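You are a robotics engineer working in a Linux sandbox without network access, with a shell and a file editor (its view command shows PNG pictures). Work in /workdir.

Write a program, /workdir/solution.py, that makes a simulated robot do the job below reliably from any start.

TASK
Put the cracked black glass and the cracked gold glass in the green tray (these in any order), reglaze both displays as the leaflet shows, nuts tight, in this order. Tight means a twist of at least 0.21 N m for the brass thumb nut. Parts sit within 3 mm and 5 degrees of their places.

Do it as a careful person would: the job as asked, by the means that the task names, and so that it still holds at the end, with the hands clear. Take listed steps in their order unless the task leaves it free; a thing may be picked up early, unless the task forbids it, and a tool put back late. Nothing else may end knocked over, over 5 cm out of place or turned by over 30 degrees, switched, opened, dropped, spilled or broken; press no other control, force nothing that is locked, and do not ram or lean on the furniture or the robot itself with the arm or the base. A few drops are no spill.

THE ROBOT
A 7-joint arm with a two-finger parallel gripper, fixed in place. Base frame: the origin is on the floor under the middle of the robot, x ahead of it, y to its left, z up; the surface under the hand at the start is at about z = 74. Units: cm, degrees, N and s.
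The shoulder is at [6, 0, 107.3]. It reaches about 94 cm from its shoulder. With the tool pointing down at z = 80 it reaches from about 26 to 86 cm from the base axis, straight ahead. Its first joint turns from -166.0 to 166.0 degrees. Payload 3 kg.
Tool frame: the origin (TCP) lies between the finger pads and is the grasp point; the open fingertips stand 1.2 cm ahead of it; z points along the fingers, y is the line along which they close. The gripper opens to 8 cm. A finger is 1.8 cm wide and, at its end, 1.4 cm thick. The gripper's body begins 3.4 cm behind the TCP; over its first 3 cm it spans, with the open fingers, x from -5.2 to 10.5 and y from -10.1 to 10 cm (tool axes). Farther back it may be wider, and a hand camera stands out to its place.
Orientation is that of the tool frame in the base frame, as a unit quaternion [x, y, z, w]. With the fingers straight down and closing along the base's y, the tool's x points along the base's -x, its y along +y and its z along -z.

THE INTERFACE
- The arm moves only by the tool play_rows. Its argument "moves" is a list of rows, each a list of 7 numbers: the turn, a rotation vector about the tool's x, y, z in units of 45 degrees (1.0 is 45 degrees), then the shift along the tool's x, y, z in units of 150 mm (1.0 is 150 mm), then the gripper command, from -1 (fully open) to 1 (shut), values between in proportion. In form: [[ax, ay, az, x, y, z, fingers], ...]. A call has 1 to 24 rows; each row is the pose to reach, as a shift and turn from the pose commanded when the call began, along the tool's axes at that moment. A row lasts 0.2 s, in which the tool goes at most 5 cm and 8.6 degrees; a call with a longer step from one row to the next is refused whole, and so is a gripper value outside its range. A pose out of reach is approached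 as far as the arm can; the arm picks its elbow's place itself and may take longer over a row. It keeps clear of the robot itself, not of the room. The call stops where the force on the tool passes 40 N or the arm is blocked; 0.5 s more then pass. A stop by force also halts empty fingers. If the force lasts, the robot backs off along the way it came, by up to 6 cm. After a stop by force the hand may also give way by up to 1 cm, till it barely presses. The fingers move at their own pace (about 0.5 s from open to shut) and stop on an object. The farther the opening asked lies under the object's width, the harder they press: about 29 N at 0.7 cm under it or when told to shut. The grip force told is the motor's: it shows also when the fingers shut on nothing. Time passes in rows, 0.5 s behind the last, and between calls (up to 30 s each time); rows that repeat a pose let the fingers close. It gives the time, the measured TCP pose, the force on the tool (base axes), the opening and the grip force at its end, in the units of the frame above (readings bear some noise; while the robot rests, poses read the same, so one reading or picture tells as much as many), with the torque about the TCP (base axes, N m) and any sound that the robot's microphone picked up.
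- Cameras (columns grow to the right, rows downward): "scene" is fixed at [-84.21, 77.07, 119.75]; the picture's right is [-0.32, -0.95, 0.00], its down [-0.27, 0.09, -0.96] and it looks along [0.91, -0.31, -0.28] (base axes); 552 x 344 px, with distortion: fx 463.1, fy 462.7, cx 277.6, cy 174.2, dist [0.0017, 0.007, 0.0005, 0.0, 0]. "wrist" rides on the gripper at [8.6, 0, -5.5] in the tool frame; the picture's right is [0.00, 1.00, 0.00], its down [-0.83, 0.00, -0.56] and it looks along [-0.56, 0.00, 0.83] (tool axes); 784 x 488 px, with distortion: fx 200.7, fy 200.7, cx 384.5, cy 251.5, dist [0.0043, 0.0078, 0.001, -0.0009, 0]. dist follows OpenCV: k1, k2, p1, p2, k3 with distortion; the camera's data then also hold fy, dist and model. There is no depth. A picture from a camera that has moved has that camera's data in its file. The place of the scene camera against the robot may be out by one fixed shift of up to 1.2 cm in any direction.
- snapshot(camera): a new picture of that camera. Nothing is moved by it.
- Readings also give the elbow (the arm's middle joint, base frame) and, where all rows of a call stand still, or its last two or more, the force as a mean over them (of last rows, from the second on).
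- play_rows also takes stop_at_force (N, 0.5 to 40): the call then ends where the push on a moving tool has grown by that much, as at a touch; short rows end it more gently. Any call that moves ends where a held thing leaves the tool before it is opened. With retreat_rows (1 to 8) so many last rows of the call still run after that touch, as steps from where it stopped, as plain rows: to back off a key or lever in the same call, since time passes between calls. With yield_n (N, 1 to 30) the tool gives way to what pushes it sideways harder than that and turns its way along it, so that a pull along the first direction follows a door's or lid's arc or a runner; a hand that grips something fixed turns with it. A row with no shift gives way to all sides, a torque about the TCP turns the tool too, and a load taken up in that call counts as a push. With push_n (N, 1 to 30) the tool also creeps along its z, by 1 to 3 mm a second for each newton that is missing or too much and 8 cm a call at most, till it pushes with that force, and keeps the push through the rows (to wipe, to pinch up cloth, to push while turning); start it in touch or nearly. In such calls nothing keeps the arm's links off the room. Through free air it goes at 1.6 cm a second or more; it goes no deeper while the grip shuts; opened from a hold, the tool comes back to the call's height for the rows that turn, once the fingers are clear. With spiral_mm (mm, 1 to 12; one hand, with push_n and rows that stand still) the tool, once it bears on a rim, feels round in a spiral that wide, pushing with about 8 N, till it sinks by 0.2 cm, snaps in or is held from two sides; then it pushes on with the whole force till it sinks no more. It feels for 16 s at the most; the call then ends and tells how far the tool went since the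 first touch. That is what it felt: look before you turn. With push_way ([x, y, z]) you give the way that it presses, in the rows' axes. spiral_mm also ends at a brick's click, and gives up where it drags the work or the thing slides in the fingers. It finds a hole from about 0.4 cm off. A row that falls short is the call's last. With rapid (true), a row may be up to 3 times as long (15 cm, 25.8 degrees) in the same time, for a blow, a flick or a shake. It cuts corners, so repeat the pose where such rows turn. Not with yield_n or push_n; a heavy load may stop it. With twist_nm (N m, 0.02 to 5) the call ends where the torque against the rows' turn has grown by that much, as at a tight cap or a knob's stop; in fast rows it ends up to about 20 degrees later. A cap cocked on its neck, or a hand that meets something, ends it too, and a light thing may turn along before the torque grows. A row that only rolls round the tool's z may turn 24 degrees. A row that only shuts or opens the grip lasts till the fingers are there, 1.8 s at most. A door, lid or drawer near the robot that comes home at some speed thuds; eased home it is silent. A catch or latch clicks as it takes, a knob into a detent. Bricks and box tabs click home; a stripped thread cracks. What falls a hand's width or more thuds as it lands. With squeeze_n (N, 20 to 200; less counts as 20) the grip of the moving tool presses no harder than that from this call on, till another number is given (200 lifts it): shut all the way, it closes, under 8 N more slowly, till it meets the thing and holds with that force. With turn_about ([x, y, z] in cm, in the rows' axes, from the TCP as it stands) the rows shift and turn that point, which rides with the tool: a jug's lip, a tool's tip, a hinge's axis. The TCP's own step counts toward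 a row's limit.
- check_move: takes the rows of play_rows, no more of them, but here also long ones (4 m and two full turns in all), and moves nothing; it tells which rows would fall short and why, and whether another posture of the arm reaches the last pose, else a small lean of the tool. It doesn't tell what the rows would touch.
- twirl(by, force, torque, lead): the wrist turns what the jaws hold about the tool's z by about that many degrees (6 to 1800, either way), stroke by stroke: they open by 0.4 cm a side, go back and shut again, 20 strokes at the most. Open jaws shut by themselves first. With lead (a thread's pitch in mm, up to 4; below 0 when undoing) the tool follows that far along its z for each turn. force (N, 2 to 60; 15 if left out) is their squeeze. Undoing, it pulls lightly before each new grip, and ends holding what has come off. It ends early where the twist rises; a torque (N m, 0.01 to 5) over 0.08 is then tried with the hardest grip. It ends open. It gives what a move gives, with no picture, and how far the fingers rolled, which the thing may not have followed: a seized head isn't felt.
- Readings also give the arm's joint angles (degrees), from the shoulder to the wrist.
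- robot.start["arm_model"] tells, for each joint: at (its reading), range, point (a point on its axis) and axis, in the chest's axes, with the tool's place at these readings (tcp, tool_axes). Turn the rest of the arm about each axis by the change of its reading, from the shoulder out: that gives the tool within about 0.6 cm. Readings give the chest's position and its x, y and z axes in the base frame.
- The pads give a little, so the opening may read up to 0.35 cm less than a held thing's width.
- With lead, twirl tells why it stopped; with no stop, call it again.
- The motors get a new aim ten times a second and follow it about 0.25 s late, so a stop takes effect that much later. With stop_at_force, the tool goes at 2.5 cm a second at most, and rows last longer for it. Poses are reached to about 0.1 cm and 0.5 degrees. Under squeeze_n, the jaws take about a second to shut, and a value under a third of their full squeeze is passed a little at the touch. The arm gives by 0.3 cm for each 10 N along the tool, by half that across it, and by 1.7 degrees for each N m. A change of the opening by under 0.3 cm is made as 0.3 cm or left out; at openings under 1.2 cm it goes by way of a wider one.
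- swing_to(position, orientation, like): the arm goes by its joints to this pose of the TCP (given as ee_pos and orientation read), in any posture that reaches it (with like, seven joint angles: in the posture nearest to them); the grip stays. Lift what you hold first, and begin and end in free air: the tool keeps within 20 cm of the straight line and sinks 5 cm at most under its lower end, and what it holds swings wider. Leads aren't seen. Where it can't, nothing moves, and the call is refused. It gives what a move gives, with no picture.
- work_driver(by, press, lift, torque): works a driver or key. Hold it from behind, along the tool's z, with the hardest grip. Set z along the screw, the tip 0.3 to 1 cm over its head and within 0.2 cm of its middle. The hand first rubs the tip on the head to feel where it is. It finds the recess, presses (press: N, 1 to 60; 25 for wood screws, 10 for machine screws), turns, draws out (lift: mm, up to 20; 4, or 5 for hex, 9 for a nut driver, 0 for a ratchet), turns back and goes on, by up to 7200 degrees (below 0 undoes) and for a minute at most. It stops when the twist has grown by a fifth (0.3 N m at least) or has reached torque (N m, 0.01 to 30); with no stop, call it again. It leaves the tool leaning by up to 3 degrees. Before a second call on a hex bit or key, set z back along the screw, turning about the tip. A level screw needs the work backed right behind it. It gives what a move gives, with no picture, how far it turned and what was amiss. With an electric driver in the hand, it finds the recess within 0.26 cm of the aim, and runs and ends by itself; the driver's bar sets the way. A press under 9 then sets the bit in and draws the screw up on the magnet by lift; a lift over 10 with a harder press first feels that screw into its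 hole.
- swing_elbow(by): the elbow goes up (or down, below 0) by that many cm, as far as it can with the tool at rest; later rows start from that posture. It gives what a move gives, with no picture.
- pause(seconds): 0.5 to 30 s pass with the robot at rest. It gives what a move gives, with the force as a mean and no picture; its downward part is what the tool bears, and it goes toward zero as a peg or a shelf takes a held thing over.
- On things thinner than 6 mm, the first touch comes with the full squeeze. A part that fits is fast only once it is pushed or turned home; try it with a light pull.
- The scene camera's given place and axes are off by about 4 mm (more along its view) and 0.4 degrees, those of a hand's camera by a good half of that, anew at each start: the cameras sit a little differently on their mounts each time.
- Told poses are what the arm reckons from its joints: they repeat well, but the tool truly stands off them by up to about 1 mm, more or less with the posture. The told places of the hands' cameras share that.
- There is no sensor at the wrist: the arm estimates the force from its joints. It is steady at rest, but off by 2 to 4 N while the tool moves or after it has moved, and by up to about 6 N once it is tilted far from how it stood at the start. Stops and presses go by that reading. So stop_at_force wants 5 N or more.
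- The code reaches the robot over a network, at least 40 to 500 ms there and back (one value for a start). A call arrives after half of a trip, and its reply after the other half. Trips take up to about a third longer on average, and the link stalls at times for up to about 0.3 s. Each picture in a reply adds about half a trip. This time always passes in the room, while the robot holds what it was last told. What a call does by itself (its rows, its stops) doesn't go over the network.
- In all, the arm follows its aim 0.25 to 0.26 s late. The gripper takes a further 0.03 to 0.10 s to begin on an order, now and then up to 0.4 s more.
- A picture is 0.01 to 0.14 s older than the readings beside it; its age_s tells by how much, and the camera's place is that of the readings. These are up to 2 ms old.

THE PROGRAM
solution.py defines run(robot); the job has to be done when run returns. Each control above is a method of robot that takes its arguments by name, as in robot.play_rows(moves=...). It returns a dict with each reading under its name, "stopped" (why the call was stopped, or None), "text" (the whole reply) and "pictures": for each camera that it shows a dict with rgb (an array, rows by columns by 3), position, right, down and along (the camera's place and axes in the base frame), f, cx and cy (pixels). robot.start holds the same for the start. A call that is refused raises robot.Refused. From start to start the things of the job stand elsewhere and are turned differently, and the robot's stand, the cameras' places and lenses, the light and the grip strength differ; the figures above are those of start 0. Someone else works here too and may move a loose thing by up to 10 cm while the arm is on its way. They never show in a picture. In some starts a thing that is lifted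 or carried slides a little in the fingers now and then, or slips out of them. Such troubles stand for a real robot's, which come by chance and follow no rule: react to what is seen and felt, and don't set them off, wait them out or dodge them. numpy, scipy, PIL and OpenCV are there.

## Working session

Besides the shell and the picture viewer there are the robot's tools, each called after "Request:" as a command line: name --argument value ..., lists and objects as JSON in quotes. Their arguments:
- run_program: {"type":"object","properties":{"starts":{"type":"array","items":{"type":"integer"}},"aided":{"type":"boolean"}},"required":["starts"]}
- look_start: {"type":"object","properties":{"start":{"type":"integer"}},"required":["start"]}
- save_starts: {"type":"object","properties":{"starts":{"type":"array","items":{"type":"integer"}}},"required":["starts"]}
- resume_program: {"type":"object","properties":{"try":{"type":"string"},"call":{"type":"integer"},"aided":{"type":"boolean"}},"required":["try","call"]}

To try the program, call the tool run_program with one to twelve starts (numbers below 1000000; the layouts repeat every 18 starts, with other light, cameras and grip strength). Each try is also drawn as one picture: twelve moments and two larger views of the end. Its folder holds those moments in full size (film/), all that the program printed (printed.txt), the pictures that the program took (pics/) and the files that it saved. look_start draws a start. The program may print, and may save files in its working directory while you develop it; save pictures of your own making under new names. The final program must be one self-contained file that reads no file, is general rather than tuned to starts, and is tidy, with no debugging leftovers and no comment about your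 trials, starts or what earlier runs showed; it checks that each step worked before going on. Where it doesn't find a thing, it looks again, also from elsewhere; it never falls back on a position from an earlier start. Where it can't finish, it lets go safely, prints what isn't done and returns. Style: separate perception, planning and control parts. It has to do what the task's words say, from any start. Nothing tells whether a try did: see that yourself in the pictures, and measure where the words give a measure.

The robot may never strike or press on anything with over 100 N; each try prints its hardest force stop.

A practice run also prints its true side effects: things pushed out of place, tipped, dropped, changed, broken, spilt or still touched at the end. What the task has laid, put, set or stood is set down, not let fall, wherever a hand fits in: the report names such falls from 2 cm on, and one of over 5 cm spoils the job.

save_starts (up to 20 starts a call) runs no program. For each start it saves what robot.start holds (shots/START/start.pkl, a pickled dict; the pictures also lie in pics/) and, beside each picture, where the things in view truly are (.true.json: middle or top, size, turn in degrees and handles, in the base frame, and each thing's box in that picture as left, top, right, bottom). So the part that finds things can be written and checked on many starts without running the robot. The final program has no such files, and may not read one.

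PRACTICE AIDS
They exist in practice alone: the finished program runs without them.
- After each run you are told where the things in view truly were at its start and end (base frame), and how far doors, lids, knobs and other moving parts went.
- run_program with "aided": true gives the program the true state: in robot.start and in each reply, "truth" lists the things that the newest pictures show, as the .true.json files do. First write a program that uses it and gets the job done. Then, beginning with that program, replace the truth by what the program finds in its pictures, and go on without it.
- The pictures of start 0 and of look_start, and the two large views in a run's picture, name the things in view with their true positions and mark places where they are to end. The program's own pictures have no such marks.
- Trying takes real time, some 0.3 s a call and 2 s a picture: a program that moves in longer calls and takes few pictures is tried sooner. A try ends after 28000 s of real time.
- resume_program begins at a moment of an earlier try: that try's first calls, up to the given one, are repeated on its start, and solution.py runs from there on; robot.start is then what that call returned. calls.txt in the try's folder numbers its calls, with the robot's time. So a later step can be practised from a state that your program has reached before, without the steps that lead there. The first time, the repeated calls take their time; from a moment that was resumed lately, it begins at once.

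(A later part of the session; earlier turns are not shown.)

```bash
cd /workdir; cat src/a_head.py src/b_parts.py
```

```text
"""Scrap two cracked glasses and reglaze both displays in the bonding mould.

The file has five parts: geometry helpers, the catalogue of parts, perception,
planning and control; the job at the end ties them together.
Lengths are in cm, angles in degrees and poses are 4 x 4 matrices in the base frame.
"""
from dataclasses import dataclass, field, replace
from functools import cached_property
from itertools import combinations, islice, product

import cv2
import numpy as np
from scipy.ndimage import gaussian_filter1d
from scipy.optimize import least_squares, linprog
from scipy.spatial.transform import Rotation


# ============================================================================
# Geometry
# ============================================================================

def pose(x=0.0, y=0.0, z=0.0, yaw=0.0):
    """A level pose."""
    return motion([x, y, z, 0.0, 0.0, yaw])


def motion(step):
    """The pose of a shift and a rotation vector."""
    result = np.eye(4)
    result[:3, :3] = Rotation.from_rotvec(np.radians(step[3:])).as_matrix()
    result[:3, 3] = step[:3]
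    return result


def step_between(start, end):
    """The shift and rotation vector from one pose to another, in the axes of the first."""
    change = np.linalg.solve(start, end)
    return np.r_[change[:3, 3], np.degrees(Rotation.from_matrix(change[:3, :3]).as_rotvec())]


def transform(frame, points):
    return np.asarray(points, float) @ frame[:3, :3].T + frame[:3, 3]


def raised(frame, height):
    return pose(z=height) @ frame


def yaw_of(frame):
    return np.degrees(np.arctan2(frame[1, 0] - frame[0, 1], frame[0, 0] + frame[1, 1]))


def tilt_of(frame):
    return np.degrees(np.arccos(np.clip(frame[2, 2], -1.0, 1.0)))


def levelled(frame):
    return pose(*frame[:3, 3], yaw_of(frame))


def unit(angle):
    return pose(yaw=angle)[:2, 0]


def apart(first, second):
    """The distance between two poses, seen from above."""
    return float(np.hypot(*(first[:2, 3] - second[:2, 3])))


def wrap(angle, period=360.0):
    return (angle + period / 2) % period - period / 2


def box(x, y, z):
    """The corners of a box that is given by three ranges."""
    return np.array([(a, b, c) for a in x for b in y for c in z], float)


def grid(x, y, z, spacing):
    """Points all over a level rectangle that is given by two ranges."""
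    xs, ys = (np.linspace(*ends, int(np.ptp(ends) / spacing) + 2) for ends in (x, y))
    return box(xs, ys, (z,))


# ============================================================================
# Catalogue: what the parts look like
# ============================================================================
# A part's origin is the middle of its underside. Its edges are rows of
# (point, outward normal, depth of the wall under the edge, index of a tone);
# the tone is the mix of red, green and blue that is greater inside the edge
# (or, for a shiny part, just different).
# Its spots are rows of (point, index of a paint); a paint is a range of
# redness, of yellowness and of lightness. Its faces are the rectangles that a
# hand meets from above, each as the pose of its middle and its two half sizes.

TONES = np.array([(-.22, -.65, -.13), (.2, .3, .5), (-.7, 0, .7), (.7, 0, -.7),
                  (.7, -.7, 0), (-.7, .7, 0), (.3, 0, -1), (-1, 0, .4), (-.4, 0, .9)], np.float32)
DARK, WHITE, BLUE, YELLOW, RED, GREEN, GOLD, TINTED, SHINY = range(len(TONES))

PAINTS = np.array([[(-.05, .05), (-.04, .065), (0, .72)], [(-.04, .045), (-.04, .055), (.85, 9)],
                   [(-.05, .05), (-.04, .055), (0, 9)], [(-1, -.06), (-1, -.02), (0, 9)],
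                   [(-1, -.1), (.08, 1), (0, 9)], [(.18, .38), (.03, .15), (0, 9)],
                   [(.03, .3), (.12, .4), (0, 9)], [(.01, .13), (.1, .25), (0, 9)],
                   [(.085, .22), (.1, .24), (0, 9)], [(-1, 1), (-1, .125), (0, 9)],
                   [(-1, 1), (-1, 1), (.55, 9)]])
SOOT, CHALK, GREY, AZURE, GRASS, CORAL, AMBER, STRAW, ORANGE, NOT_AMBER, NOT_SOOT = range(len(PAINTS))


def line(start, end, z, tone, wall=0.0, trim=0.2):
    """An edge that has the inside on its left."""
    start, end = np.array(start, float), np.array(end, float)
    length = np.linalg.norm(end - start)
    along = (end - start) / length
    stations = np.linspace(trim, length - trim, max(2, round(length / 0.35)))
    return np.array([[*(start + s * along), z, along[1], -along[0], wall, tone] for s in stations])


def chain(corners, z, tone, wall=0.0, trim=0.2):
    return np.vstack([line(a, b, z, tone, wall, trim) for a, b in zip(corners, corners[1:])])


def outline(corners, z, tone, wall=0.0, trim=0.2):
    return chain(corners + corners[:1], z, tone, wall, trim)


def rectangle(x, y, z, tone, wall=0.0, trim=0.2):
    corners = [(x[0], y[0]), (x[1], y[0]), (x[1], y[1]), (x[0], y[1])]
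    return outline(corners, z, tone, wall, trim)


def circle(x, y, radius, z, tone, wall=0.0, count=16):
    angles = np.arange(count) * 2 * np.pi / count
    return np.array([[x + radius * c, y + radius * s, z, c, s, wall, tone]
                     for c, s in zip(np.cos(angles), np.sin(angles))])


def dodecagon(radius, z, tone, wall):
    corners = circle(0, 0, radius, z, tone, count=24)[1::2, :2]
    return outline(list(corners), z, tone, wall)


def spots(xs, ys, z, paint):
    return np.array([(x, y, z, paint) for x in xs for y in ys], float)


def ring(radius, z, paint):
    return np.c_[circle(0, 0, radius, z, 0, count=8)[:, :3], np.full(8, paint)]


def face(x, y, z, half_x, half_y):
    return [(pose(x, y, z), (half_x, half_y))]


def mirrored_faces(x, y, *rest):
    return [each for a in {x, -x} for b in {y, -y} for each in face(a, b, *rest)]


@dataclass
class Grip:
    span: float                   # the part's width between the fingers
    tips: float                   # height of the fingertips over its underside
    headings: tuple               # of the tool, against the part
    offsets: tuple = (0.0,)       # of the fingers from its middle, along the heading
    rolls: tuple = (0.0,)         # of the tool; the fingers square a thick part up as they shut
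    play: tuple = (0.15, 0.05, 0.3, 2, 3, 1)      # how far it may shift and turn between them


@dataclass
class Righting:
    """How a part that lies the wrong way up is set on a pedestal, and rolled there towards its x."""
    perch: np.ndarray             # its pose on the pedestal
    span: float = 0.0             # its width between the fingers that roll it
    turns: tuple = ()             # the x and z of their tips and their lean, station by station, for each grip
    outwards: tuple = (-115, 115)                 # the ways of rolling that suit the wrist, from the arm's direction


@dataclass(eq=False)
class Kind:
    name: str
    size: tuple
    edges: np.ndarray
    spots: np.ndarray
    symmetry: float = 360.0       # the turn after which it looks the same
    height: float = 0.0           # of its underside over the bench, as supplied
    count: int = 1
    grip: Grip = None
    faces: list = None
    tumbles: tuple = ((14, 0), (0, 22), (0, 45))  # tilts about its x and y, either way, that a fall leads to
    drawing: np.ndarray = field(default_factory=pose)     # the frame of its edges and spots
    righting: Righting = None     # for one that lies the wrong way up

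    def __post_init__(self):
        width, length, thickness = self.size
        self.flat = thickness < 1
        self.faces = self.faces or face(0, 0, thickness, width / 2, length / 2)
        self.ranges = (-width / 2, width / 2), (-length / 2, length / 2)
        self.corners = box(*self.ranges, (0, thickness))
        self.underside = grid(*self.ranges, 0, 0.3)

    def displacement(self, first, second):
        """How far its corners lie apart at two poses, seen from above."""
        return np.hypot(*(transform(first, self.corners) - transform(second, self.corners))[:, :2].T).max()

    def rise(self, first, second):
        """How much higher each of its corners lies at the second of two poses."""
        return (transform(second, self.corners) - transform(first, self.corners))[:, 2]


BENCH_HEIGHT = 74.0               # roughly; it is measured on the mould
BASE_HEIGHT, REST_HEIGHT = 2.0, 2.5
BED_X, BAR_Y, STUD_X = 4.2, 6.4, 9.8
PIN_TOP, DOWEL_TOP, STUD_TOP = 0.82, 1.15, 3.65
TALLEST_PART = 3.5
NUT_WHEEL = 1.08                  # the height of a nut's twelve-sided wheel, which has a boss under it


def glass_edges(tone):
    return np.vstack([rectangle((-2.9, 2.9), (-6.1, 6.1), 0.2, tone, 0.2, 0.6),
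                      chain([(2.55, 4.5), (2.55, -4.47), (-2.55, -4.47), (-2.55, 4.5)], 0.2, tone)])


def glass_spots(frame_paint, window_paint=GREY):
    return np.vstack([spots((-2.1, -1.6, 1.6, 2.1), (-5.6, 5.5), 0.2, frame_paint),
                      spots((-1.2, 1.2), (-3, 0, 2), 0.2, window_paint)])


def flat_grip(span, tips):
    return Grip(span, tips, (90, -90), (2.0, -2.0, 2.8, -2.8, 0.0, 3.7, -3.7, 4.6, -4.6, 5.5, -5.5), (0, 8, -8))


def cartwheel(kind):
    """Held at one end, a flat part is stood on the other and drawn down, so that it swivels in the fingers."""
    width, length, _ = kind.size
    lever, hold = length - 1.3, length / 2 - 1.3
    standing = [(*((foot, 0) + lever * unit(angle)), lean)
                for foot, angle, lean in ((1.4, 105, -77), (0.8, 122, -57), (0, 140, -22), (-0.9, 158, 10))]
    pads = [(hold, 0, 28), (hold, lever + 1, 28), (standing[0][0], lever + 1, standing[0][2]), *standing,
            (-hold - 3, 6, 0), (-hold, 4, 0), (-hold, 0, 0)]
    tips = [(*((x, z + 0.1) - 0.75 * unit(90 - lean)), lean) for x, z, lean in pads]
    return Righting(pose(yaw=90), width, (tips,), (45, 115))


ROLLS = (0, 4, -4, 8, -8, 12, -12)
REST_PITCH = 9.2                  # of the two pedestals of a double rest
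REST_LINK = face(0, 0, 0.2 - REST_HEIGHT, REST_PITCH / 2, 5)
DISPLAY_UNDER_GLASS = pose(0, -1.6, -0.2)
LABELS = np.vstack([rectangle((-8.5, 8.5), (-8.9, -7.7), 0, YELLOW), rectangle((-8.5, 8.5), (7.7, 8.9), 0, WHITE)])

EMPTY_MOULD = Kind(
    "bonding mould", (23, 18, 0.5),
    np.vstack([LABELS, *(rectangle((x - 2.2, x + 2.2), (-5, 5), 0.5, BLUE, 0.5, 0.3) for x in (-BED_X, BED_X))]),
    spots((-BED_X, BED_X), (-3, 0, 3), 0.5, AZURE))
MOULD = Kind(
    "bonding mould", (23, 18, 0.5),
    np.vstack([LABELS, *(chain(list(side * np.array([(8.5, -8.93), (11.41, -8.93), (11.41, 8.93), (8.5, 8.93)])),
                               0, BLUE, trim=0.3) for side in (1, -1))]),
    np.vstack([spots((-10.5, 10.5), (-8, 8), 0, GREY), spots((-7.8, 7.8), (-8.3,), 0, AMBER)]), height=BASE_HEIGHT,
    faces=(face(0, 0, 0, 11.5, 9) + mirrored_faces(BED_X, 0, 0.5, 2.2, 5)
           + mirrored_faces(STUD_X, 0, STUD_TOP, 0.4, 0.4) + mirrored_faces(7.8, 6.8, DOWEL_TOP, 0.3, 0.3)
           + [each for x, y in ((-3, 4.2), (3, 4.2), (-1.9, 5.9), (1.9, 5.9))
              for each in mirrored_faces(BED_X + x, y, PIN_TOP, 0.2, 0.2)]))
LEAFLET = Kind(
    "leaflet", (42.7, 15, 26), line((-21.3, 0), (21.3, 0), 0.3, WHITE),
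    np.vstack([spots(np.linspace(-20, 20, 9), (z * 0.58,), z, CHALK) for z in (1.5, 4, 7)]),
    count=2, faces=[(motion([0, 7.3, 13, 60, 0, 0]), (21.4, 15))])
PEDESTAL = Kind(
    "top of a pedestal", (3.6, 9, 0), rectangle((-1.8, 1.8), (-4.5, 4.5), 0, WHITE, trim=0.3),
    spots((-1, 1), (-3, 0, 3), 0, GREY), symmetry=180,
    faces=face(0, 0, 0, 1.8, 4.5) + face(0, 0, 0.2 - REST_HEIGHT, 2.6, 5.1))
TRAY = Kind(
    "green tray", (16, 15, 2.5), rectangle((-8, 8), (-7.5, 7.5), 2.4, GREEN, 2.0, 1.2),
    spots((-6, 0, 6), (-6, 6), 1.5, GRASS), symmetry=180,
    faces=face(0, 0, 0.4, 8, 7.5) + mirrored_faces(7.85, 0, 2.5, 0.15, 7.5) + mirrored_faces(0, 7.35, 2.5, 8, 0.15))
GOLD_GLASS = Kind(
    "cracked gold glass", (5.8, 12.2, 0.2), glass_edges(YELLOW), glass_spots(STRAW),
    height=REST_HEIGHT + 0.2, grip=flat_grip(5.8, -0.8))
BLACK_GLASS = Kind(
    "cracked black glass", (5.8, 12.2, 0.2), glass_edges(DARK), glass_spots(SOOT, NOT_SOOT),
    height=REST_HEIGHT + 0.2, grip=flat_grip(5.8, -0.8))
DISPLAY = Kind(
    "bare display", (5.4, 11.2, 0.2),
    np.vstack([chain([(2.7, -4.45), (2.7, 5.6), (-2.7, 5.6), (-2.7, -4.45)], 0.2, DARK, 0.2),
               chain([(1.2, -5.6), (2.7, -5.6), (2.7, -4.45), (-2.7, -4.45), (-2.7, -5.6), (-1.2, -5.6)],
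                     0.2, YELLOW),
               rectangle((-1.08, 1.08), (-5.15, -4.7), 0.2, BLUE, trim=0.15)]),
    np.vstack([spots((-2.2, -1.6, 1.6, 2.2), (-5.05,), 0.2, AMBER), spots((-1.5, 1.5), (-3, 4), 0.2, GREY)]),
    height=REST_HEIGHT, count=2, grip=flat_grip(5.4, -0.75), faces=face(0, 0, 0.2, 2.5, 5.6))
BAR = Kind(
    "black guide bar", (17, 2.4, 1.45),
    outline([(-8.5, -1.2), (8.5, -1.2), (8.5, 1.2), (7.2, 1.2), (7.2, 0.2), (1.2, 0.2), (1.2, 1.2),
             (-1.2, 1.2), (-1.2, 0.2), (-7.2, 0.2), (-7.2, 1.2), (-8.5, 1.2)], 1.45, DARK, 1.45),
    np.vstack([spots(np.linspace(-7, 7, 5), (-0.5,), 1.0, SOOT), spots((-7.8, 0, 7.8), (0.6,), 1.0, SOOT),
               spots((-4.2, 4.2), (-2.8, 2.2), 0.7, NOT_SOOT), spots((-10.2, 10.2), (0,), 0.7, NOT_SOOT)]),
    count=2, grip=Grip(2.4, 0.25, (0, 180), rolls=ROLLS), tumbles=((0, 8), (35, 0)))
NEW_GLASS = Kind(
    "new white glass", (5.8, 12.2, 0.2),
    np.vstack([glass_edges(WHITE), rectangle((-1.2, 1.2), (5.2, 5.55), 0.2, DARK, trim=0.15)]),
    glass_spots(CHALK), height=REST_HEIGHT, count=2, grip=flat_grip(5.8, -0.75))
PAD = Kind(
    "orange press pad", (5.6, 11.8, 0.4), rectangle((-2.8, 2.8), (-5.9, 5.9), 0.4, RED, 0.4, 0.6),
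    spots((-2, 2), (-5, 0, 5), 0.4, CORAL),
    symmetry=180, height=REST_HEIGHT, count=2, grip=flat_grip(5.6, -0.5))
PLATE = Kind(
    "clear press plate", (22, 13.2, 3.5),
    np.vstack([rectangle((-11, 11), (-6.6, 6.6), 0.8, TINTED), circle(0, 0, 1.38, 3.4, DARK, 1.6, 32)]),
    ring(0.7, 3.0, SOOT), symmetry=180,
    grip=Grip(2.8, 1.5, (90, -90, 60, -60, 120, -120), play=(0.1, 0.008, 0.3, 1, 2, 4)),
    faces=face(0, 0, 0.8, 11, 6.6) + face(0, 0, 3.5, 1.4, 1.4))
NUT = Kind(
    "brass thumb nut", (3, 3, 1.5),
    np.vstack([dodecagon(1.49, 1.5, GOLD, NUT_WHEEL), circle(0, 0, 0.42, 1.5, DARK, count=12)]),
    np.vstack([ring(0.95, 1.4, AMBER), ring(2.9, 0.8, NOT_AMBER)]),
    symmetry=30, count=2, grip=Grip(2.9, 0.25, range(0, 360, 15), rolls=ROLLS, play=(0.008, 0.008, 0.3, 1, 2, 4)))

# The postures in which a fall may leave a part. Those of a bar share its x axis.
FLIPPED_DISPLAY = replace(
    DISPLAY, righting=cartwheel(DISPLAY),
    edges=np.vstack([chain([(1.2, -5.6), (2.7, -5.6), (2.7, 5.6), (-2.7, 5.6), (-2.7, -5.6), (-1.2, -5.6)],
                           0.2, SHINY, 0.2), rectangle((-1.2, 1.2), (-6.05, -5.6), 0.2, YELLOW, trim=0.15)]),
    spots=np.vstack([spots((-0.8, -0.5, -0.2, 0.2, 0.5, 0.8), (-5.83,), 0.2, ORANGE),
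                     spots((-2.2, -1.9, -1.6, 1.6, 1.9, 2.2), (-5.05,), 0.2, GREY), spots((0,), (3,), 0.2, GREY)]))
FLIPPED_GLASS = replace(NEW_GLASS, righting=cartwheel(NEW_GLASS))
KEY_MARKS = box((-1.55, 0, 1.55), (-5.27,), (0.2,))       # all that tells the front of a new glass from its back
FLIPPED_NUT = replace(
    NUT, edges=np.vstack([dodecagon(1.49, NUT_WHEEL, GOLD, NUT_WHEEL), circle(0, 0, 0.42, 1.5, DARK, count=12)]),
    spots=np.vstack([ring(1.0, 1.0, AMBER), ring(2.9, 0.5, NOT_AMBER)]),
    righting=Righting(pose(), 2.9, (((0, 0.54, -25), (0, 1.45, 62)), ((0, 1.45, -25), (0, 0.96, 62)))))
FLIPPED_BAR = replace(
    BAR, drawing=pose(yaw=180),
    righting=Righting(pose(yaw=-90), 2.4, (((-1.2, 0.5, -22), (-1.0, 2.45, 50)), ((-0.1, 1.9, -22), (0.3, 1.5, 45)))))
TEETH_UP = replace(
    BAR, size=(17, 1.45, 2.4), faces=None, grip=Grip(1.45, 0.8, (0, 180), rolls=ROLLS), tumbles=((0, 8),),
    drawing=motion([0, 0.725, 1.2, 90, 0, 0]), righting=Righting(pose(yaw=-90), 2.4, FLIPPED_BAR.righting.turns[1:]))
TEETH_DOWN = replace(
    TEETH_UP, grip=replace(TEETH_UP.grip, tips=1.5), drawing=motion([0, -0.725, 1.2, -90, 0, 0]),
    righting=Righting(pose(-1.2, yaw=90) @ motion([0, 0, 0, 38, 0, 0]) @ pose(0, 0.725)))
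POSTURES = {NUT.name: (NUT, FLIPPED_NUT), BAR.name: (BAR, TEETH_UP, TEETH_DOWN)}
OTHER_FACE = {DISPLAY: FLIPPED_DISPLAY, FLIPPED_DISPLAY: DISPLAY}
END_FOR_END = {BAR: FLIPPED_BAR, FLIPPED_BAR: BAR, TEETH_UP: TEETH_UP, TEETH_DOWN: TEETH_DOWN}    # these look alike
```

```bash
cd /workdir; cat src/c_perception.py
```

```text
# ============================================================================
# Perception
# ============================================================================

CLOSELY, WIDELY = (6, 4, 2.5, 1.5), (10, 6, 4, 2.5, 1.5)      # pixels that a fit searches, pass by pass


class Calibration:
    """Corrections to what a camera tells: its mount (6), focal length, centre (2) and k1."""
    SPREAD = np.array([.3, .3, .3, .3, .3, .3, .7, .7, .7, .002])

    def __init__(self):
        self.values = np.zeros(len(self.SPREAD))


def camera_pose(shot):
    axes = np.column_stack([shot["right"], shot["down"], shot["along"]])
    return motion(np.r_[shot["position"], Rotation.from_matrix(axes).as_rotvec(degrees=True)])


class Picture:
    """A picture with the camera that took it and, for each pixel, the height under which nothing shows."""
    BLIND = 1000.0

    def __init__(self, shot, calibration, told=None):
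        self.rgb = np.asarray(shot["rgb"], np.float32)
        self.calibration = calibration
        self.lens = [shot["f"], shot.get("fy", shot["f"]), shot["cx"], shot["cy"]]
        self.distortion = list(shot.get("dist", [0.0] * 5))
        self.told = camera_pose(shot) if told is None else told
        self.veil = np.full(self.rgb.shape[:2], self.BLIND, np.float32)
        self.veil[4:-4, 4:-4] = 0

    @property
    def camera(self):
        return self.told @ motion(self.calibration.values[:6])

    def project(self, points):
        """Pixels of points; those out of the field of view land far off the picture."""
        camera = self.camera
        local = (points - camera[:3, 3]) @ camera[:3, :3]
        depth = np.maximum(local[..., 2], 1e-3)
        x, y = np.clip(local[..., 0] / depth, -3, 3), np.clip(local[..., 1] / depth, -3, 3)
        df, dx, dy, dk = self.calibration.values[6:]
        fx, fy, cx, cy = self.lens
        k1, k2, p1, p2, k3 = self.distortion
        r2 = x * x + y * y
        radial = 1 + r2 * (k1 + dk + r2 * (k2 + r2 * k3))
        u = (fx + df) * (x * radial + 2 * p1 * x * y + p2 * (r2 + 2 * x * x)) + cx + dx - 0.5
        v = (fy + df) * (y * radial + p1 * (r2 + 2 * y * y) + 2 * p2 * x * y) + cy + dy - 0.5
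        return np.stack([u, v], axis=-1)

    def sample(self, pixels, image=None, mode=cv2.INTER_LINEAR):
        grid = pixels.astype(np.float32)
        return cv2.remap(self.rgb if image is None else image, grid[..., 0], grid[..., 1], mode,
                         borderMode=cv2.BORDER_REPLICATE)

    def sees(self, pixels, heights=BLIND - 1):
        """Which pixels can be trusted: for points at some heights, or else for any at all."""
        veil = self.sample(np.array(pixels, ndmin=3), self.veil, cv2.INTER_NEAREST)
        return heights > veil.reshape(pixels.shape[:-1])

    @cached_property
    def hues(self):
        """Redness, yellowness and lightness of each pixel."""
        red, green, blue = cv2.split(cv2.GaussianBlur(self.rgb, (0, 0), 0.8))
        total = red + green + blue + 30
        return np.dstack([(red - green) / total, (green - blue) / total,
                          total / np.float32(np.percentile(total[:300:4, ::4], 65))])

    def painted(self, pixels, paints):
        """Which pixels show their paint."""
        hues, ranges = self.sample(pixels, self.hues), PAINTS[paints]
        return ((hues > ranges[..., 0]) & (hues < ranges[..., 1])).all(-1)

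    def cover(self, corners, margin=4, height=BLIND):
        """Distrust the pixels behind a convex body, for all that lies under a height."""
        hull = cv2.convexHull(np.clip(self.project(corners), -3000, 3000).astype(np.int32))
        veil = np.zeros_like(self.veil)
        cv2.fillConvexPoly(veil, hull, height)
        cv2.polylines(veil, [hull], True, height, 2 * margin)
        np.maximum(self.veil, veil, out=self.veil)

    def cover_gripper(self, tool, opening):
        """Distrust the pixels behind the fingers and the hand."""
        for side in (-1, 1):
            tip = box((-.9, .9), (opening / 2, opening / 2 + 1.5), (-.6, 1.2))
            shank = np.vstack([box((-.9, .9), (opening / 2 + 1, opening / 2 + 1.6), (-.5,)),
                               box((-1.1, 1.1), (opening / 2 + .6, opening / 2 + 2.9), (-3.4,))])
            for body in (tip, shank):
                self.cover(transform(tool, body * [1, side, 1]), 6)
        self.cover(transform(tool, box((-5, 2.6), (-10, 10), (-3.4, -5))), 6)


@dataclass
class Sighting:
    kind: Kind
    pose: np.ndarray
    support: float                # how well the pictures confirm the edges in view, from 0 to 1
    visible: float                # share of the edge points that are in view
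    likeness: float               # share of the spots in view that have their paint
    pictures: list

    @property
    def merit(self):
        return self.support * (0.5 + 0.5 * self.likeness) * min(1.0, self.visible / 0.5)

    def lacks(self, marks):
        """Whether the places of some dark dashes on the part are in view, and blank."""
        across = box((-0.15, 0, 0.15), np.linspace(-0.4, 0.4, 17), (0,))
        contrasts = []
        for picture in self.pictures:
            points = transform(self.pose, marks[:, None] + across)
            pixels = picture.project(points)
            if picture.sees(pixels, points[..., 2]).all():
                light = picture.sample(pixels, mode=cv2.INTER_CUBIC).reshape(len(marks), 3, 17, 3).mean((1, 3))
                beside = np.minimum(light[:, :4].max(1), light[:, -4:].max(1))
                contrasts.append(np.median(1 - light[:, 5:12].min(1) / (beside + 1e-6)))
        return max(contrasts, default=1.0) < 0.05


def find_edges(picture, edges, frame, reach):
    """Search along each edge's normal, `reach` pixels either way, for a step of its tone.

    Returns the edge points in view (in the part's frame), the pixels found for them, the
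    normals in the picture, which of the points were found and which lie on lengthwise edges.
    """
    points, normals = edges[:, :3].copy(), np.c_[edges[:, 3:5], np.zeros(len(edges))]
    eye = np.linalg.solve(frame, picture.camera[:, 3])[:3]
    from_below = eye[2] < 0.7
    points[:, 2] -= edges[:, 5] * ((((eye - points) * normals).sum(1) > 0) != from_below)
    pixels = picture.project(transform(frame, points))
    in_view = picture.sees(pixels, transform(frame, points)[:, 2])
    points, normals, pixels = points[in_view], normals[in_view], pixels[in_view]
    if not len(points):
        return points, pixels, pixels, np.zeros(0, bool), np.zeros(0, bool)
    along = picture.project(transform(frame, points + 0.02 * np.cross([0, 0, 1], normals))) - pixels
    along /= np.linalg.norm(along, axis=1, keepdims=True) + 1e-12
    outward = np.c_[-along[:, 1], along[:, 0]] * (-1 if from_below else 1)
    offsets = np.arange(-reach - 2.5, reach + 2.6, 0.25)
    grid = pixels[:, None] + offsets[None, :, None] * outward[:, None]
    colours = sum(picture.sample(grid + k * along[:, None], mode=cv2.INTER_CUBIC) for k in (-1, 0, 1))
    tones = edges[in_view, 6].astype(int)
    slope = -4 * gaussian_filter1d(np.einsum("nsc,nc->ns", colours / 3, TONES[tones]), 2.5, axis=1, order=1)
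    slope[tones == SHINY] = abs(slope[tones == SHINY])
    peaks = (slope >= np.roll(slope, 1, 1)) & (slope > np.roll(slope, -1, 1)) & (abs(offsets) <= reach)
    merit = np.where(peaks, slope * np.exp(-0.8 * (offsets / reach) ** 2), 0)
    best, rows = merit.argmax(1).clip(1, len(offsets) - 2), np.arange(len(points))
    before, top, after = (slope[rows, best + k] for k in (-1, 0, 1))
    fraction = np.clip((after - before) / (2 * (2 * top - before - after) + 1e-9), -1, 1)
    found = pixels + (offsets[best] + 0.25 * fraction)[:, None] * outward
    return points, found, outward, peaks[rows, best] & (top > 2.0), abs(normals[:, 0]) > 0.7


def misfit(picture, frame, matches):
    """How many pixels the found edges lie off those of a part at this pose."""
    points, found, outward, valid, _ = matches
    return ((picture.project(transform(frame, points[valid])) - found[valid]) * outward[valid]).sum(1)


def judge(kind, frame, pictures):
    """How well a part at this pose explains the pictures; its sides and ends count alike."""
    agreed, sides, paints, drawing = [], [], [], frame @ kind.drawing
    for picture in pictures:
        matches = find_edges(picture, kind.edges, drawing, 1.5)
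        close = matches[3].copy()
        close[matches[3]] = abs(misfit(picture, drawing, matches)) < 0.9
        agreed.append(close)
        sides.append(matches[4])
        pixels = picture.project(transform(drawing, kind.spots[None, :, :3]))
        paints.append(picture.painted(pixels, kind.spots[:, 3].astype(int))[picture.sees(pixels)])
    visible = max(map(len, agreed)) / len(kind.edges)
    agreed, sides, paints = map(np.concatenate, (agreed, sides, paints))
    shares = [agreed[group].sum() / max(group.sum(), 3) for group in (sides, ~sides)]
    likeness = paints.mean() if len(paints) else 0.0
    return Sighting(kind, frame, float(np.sqrt(np.prod(shares))), visible, likeness, pictures)


def fit(kind, guess, pictures, spread, reaches=CLOSELY, pivot=None):
    """Refine a pose on the edges.

    `spread` tells how far it may be off along and about the axes of `pivot`, or else its own.
    """
    pivot = guess if pivot is None else pivot
    spread, step, lever = np.asarray(spread, float), np.zeros(6), np.linalg.solve(pivot, guess)
    for reach in reaches:
        matches = [find_edges(p, kind.edges, pivot @ motion(step) @ lever @ kind.drawing, reach) for p in pictures]
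        scale = max(0.3, reach / 4)

        def errors(candidate):
            frame = pivot @ motion(candidate) @ lever @ kind.drawing
            return np.concatenate([misfit(p, frame, m) for p, m in zip(pictures, matches)])

        error = errors(step)
        slopes = np.column_stack([errors(step + 1e-3 * axis) - error for axis in np.eye(6)]) / 1e-3
        for _ in range(5):
            weighted = slopes.T / (scale ** 2 + error ** 2) / 4
            change = np.linalg.solve(weighted @ slopes + np.diag(spread ** -2),
                                     weighted @ error + step / spread ** 2)
            step, error = step - change, error - slopes @ change
    return judge(kind, pivot @ motion(step) @ lever, pictures)


def track(kind, guess, pictures, contact):
    """Fit a part that the fingers hold at the level pose `contact`; it may have slid or swung there."""
    best, bonus = fit(kind, guess, pictures, kind.grip.play, pivot=contact), 0.06
    for slide, swing in product((0, -0.5, 0.5, -1.0), (0, 5, -5, 12, -12, 22, -22)):
        if best.support > 0.8:
            break
        start = contact @ motion([0, 0, slide, 0, swing, 0]) @ np.linalg.solve(contact, guess)
        other = fit(kind, start, pictures, kind.grip.play, WIDELY, contact)
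        if other.merit > best.merit + bonus:
            best, bonus = other, 0.0
    return best


def tilted(kind, turn):
    """A kind with its edges and spots as they lie after a slight turn, their heights rounded for the search."""
    edges, spots = kind.edges.copy(), kind.spots.copy()
    for rows in (edges, spots):
        rows[:, :3] = transform(turn, rows[:, :3])
        rows[:, 2] = np.round(2 * rows[:, 2]) / 2
    return replace(kind, edges=edges, spots=spots)


def detect(kind, pictures, area, extent, heights, spread, tilts=()):
    """All likely places of a part in an area, at some heights over it and some tilts; the best first."""
    def places(shape, height, count):
        matches = search(shape, pictures, area @ pose(z=height), extent, count=count)
        return [place for score, place in matches if score > 0.12]

    middle = pose(z=kind.size[2] / 2)
    turns = [middle @ motion([0, 0, 0, sign * x, sign * y, 0]) @ np.linalg.inv(middle)
             for x, y in tilts for sign in (1, -1)]
    guesses = [place @ turn for height in heights for place in places(kind, height, kind.count + 3)
               for turn in [pose(), *turns]]
    for turn, floor in product(turns, (0, BASE_HEIGHT)) if kind.flat else ():
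        propped = floor - transform(turn, kind.corners)[:, 2].min()
        guesses += [place @ turn for place in places(tilted(kind, turn), propped, kind.count + 1)]
    sightings = [fit(kind, guess, pictures, spread, WIDELY if tilts else CLOSELY) for guess in guesses]
    sightings.sort(key=lambda s: -s.merit)
    sightings += [fit(kind, s.pose @ pose(yaw=180), pictures, spread) for s in sightings[:12] if kind.symmetry == 360]
    distinct = []
    for sighting in sorted(sightings, key=lambda s: -s.merit):
        if all(apart(sighting.pose, other.pose) > 0.8 * min(kind.size[:2]) for other in distinct):
            distinct.append(sighting)
    return distinct


def calibrate(calibration, pictures, guess):
    """Fit the wrist camera's corrections and the mould's pose to pictures from all round."""
    def apply(numbers):
        calibration.values = numbers[4:] * Calibration.SPREAD
        return guess @ pose(*numbers[:4])

    numbers = np.r_[np.zeros(4), calibration.values / Calibration.SPREAD]
    for reach in (9, 6, 4, 2.5, 1.5):
        mould = apply(numbers)
        matches = [find_edges(p, EMPTY_MOULD.edges, mould, reach) for p in pictures]

        def errors(candidate):
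            frame = apply(candidate)
            return np.concatenate([misfit(p, frame, m) for p, m in zip(pictures, matches)] + [candidate[4:]])

        numbers = least_squares(errors, numbers, loss="soft_l1", f_scale=reach / 6, max_nfev=12).x
    return judge(EMPTY_MOULD, apply(numbers), pictures)


def search(kind, pictures, area, extent, turns=None, count=4, scale=4.0):
    """The best matches of a part that lies in the xy plane of the pose `area`.

    The pictures are redrawn as seen from above at `scale` pixels a cm, and the part's
    edges and spots are slid and turned over them, `extent` cm either way from the area's origin.
    Returns pairs of a score (at most 1) and a pose, the best first.
    """
    edges = kind.edges
    radius = max(np.hypot(*points[:, :2].T).max() for points in (edges, kind.spots))
    border = int(radius * scale) + 2
    half = (np.array(extent) * scale).astype(int)
    xs, ys = (np.arange(-h - border, h + border + 1) / scale for h in half)
    layers = edges[:, [2, 5, 6]]
    slopes = {(z, wall, tone): [slope_map(pictures, area @ pose(z=level), xs, ys, TONES[int(tone)])
                                for level in ((z, z - wall) if wall > 0.5 else (z,))]
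              for z, wall, tone in np.unique(layers, axis=0)}
    paints = {(z, paint): paint_map(pictures, area @ pose(z=z), xs, ys, int(paint))
              for z, paint in np.unique(kind.spots[:, 2:], axis=0)}
    if turns is None:
        turns = np.arange(0, kind.symmetry, min(6.0, 100 / (radius * scale)))
    columns, rows = 2 * half + 1
    best, best_turn = np.full((rows, columns), -1, np.float32), np.zeros((rows, columns))
    for turn in turns:
        turned = pose(yaw=turn)[:2, :2].T
        edge_cells, spot_cells = (np.rint(points[:, :2] @ turned * scale).astype(int) + border
                                  for points in (edges, kind.spots))
        score, across = np.zeros_like(best), {}
        for (i, j), (nx, ny), layer in zip(edge_cells, (edges[:, 3:5] @ turned).round(2), layers):
            key = (nx, ny, *layer)
            if key not in across:
                across[key] = np.max([cv2.addWeighted(x, -nx, y, -ny, 0) for x, y in slopes[key[2:]]], axis=0)
            score += across[key][j:j + rows, i:i + columns]
        likeness = sum(paints[tuple(layer)][j:j + rows, i:i + columns]
                       for (i, j), layer in zip(spot_cells, kind.spots[:, 2:])) / len(kind.spots)
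        score *= (0.2 + 0.8 * likeness ** 2) / len(edges)
        best_turn[score > best] = turn
        np.maximum(best, score, out=best)
    matches = []
    for _ in range(count):
        j, i = np.unravel_index(best.argmax(), best.shape)
        place = pose(xs[i + border], ys[j + border], 0, best_turn[j, i])
        matches.append((float(best[j, i]), area @ place))
        cv2.circle(best, (int(i), int(j)), int(0.7 * min(kind.size[:2]) * scale), -1, -1)
    return matches


def blend(pictures, plane, xs, ys, draw):
    """Merge what `draw` makes of each picture on a plane; the nearest view weighs most."""
    x, y = np.meshgrid(xs, ys)
    points = transform(plane, np.stack([x, y, np.zeros_like(x)], axis=-1))
    total, weight = 0.0, 1e-12
    for picture in pictures:
        pixels = picture.project(points)
        seen = cv2.erode(picture.sees(pixels, points[..., 2]).astype(np.uint8), np.ones((3, 3)))
        nearness = seen * np.linalg.norm(points - picture.camera[:3, 3], axis=-1) ** -3
        total, weight = total + nearness * draw(picture, pixels), weight + nearness
    return (total / weight).astype(np.float32)


def slope_map(pictures, plane, xs, ys, tone):
    """The direction in which a tone rises, at each spot of a plane; shorter where it is faint."""
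    def draw(picture, pixels):
        drawn = picture.sample(pixels, cv2.GaussianBlur(picture.rgb @ tone, (0, 0), 0.6))
        drawn = cv2.GaussianBlur(drawn, (0, 0), 0.7)
        slope = np.array([cv2.Sobel(drawn, -1, 1, 0), cv2.Sobel(drawn, -1, 0, 1)]) / 8
        return slope / (np.hypot(*slope) + 4)

    return blend(pictures, plane, xs, ys, draw)


def paint_map(pictures, plane, xs, ys, paint):
    return blend(pictures, plane, xs, ys, lambda picture, pixels: picture.painted(pixels, paint))
```

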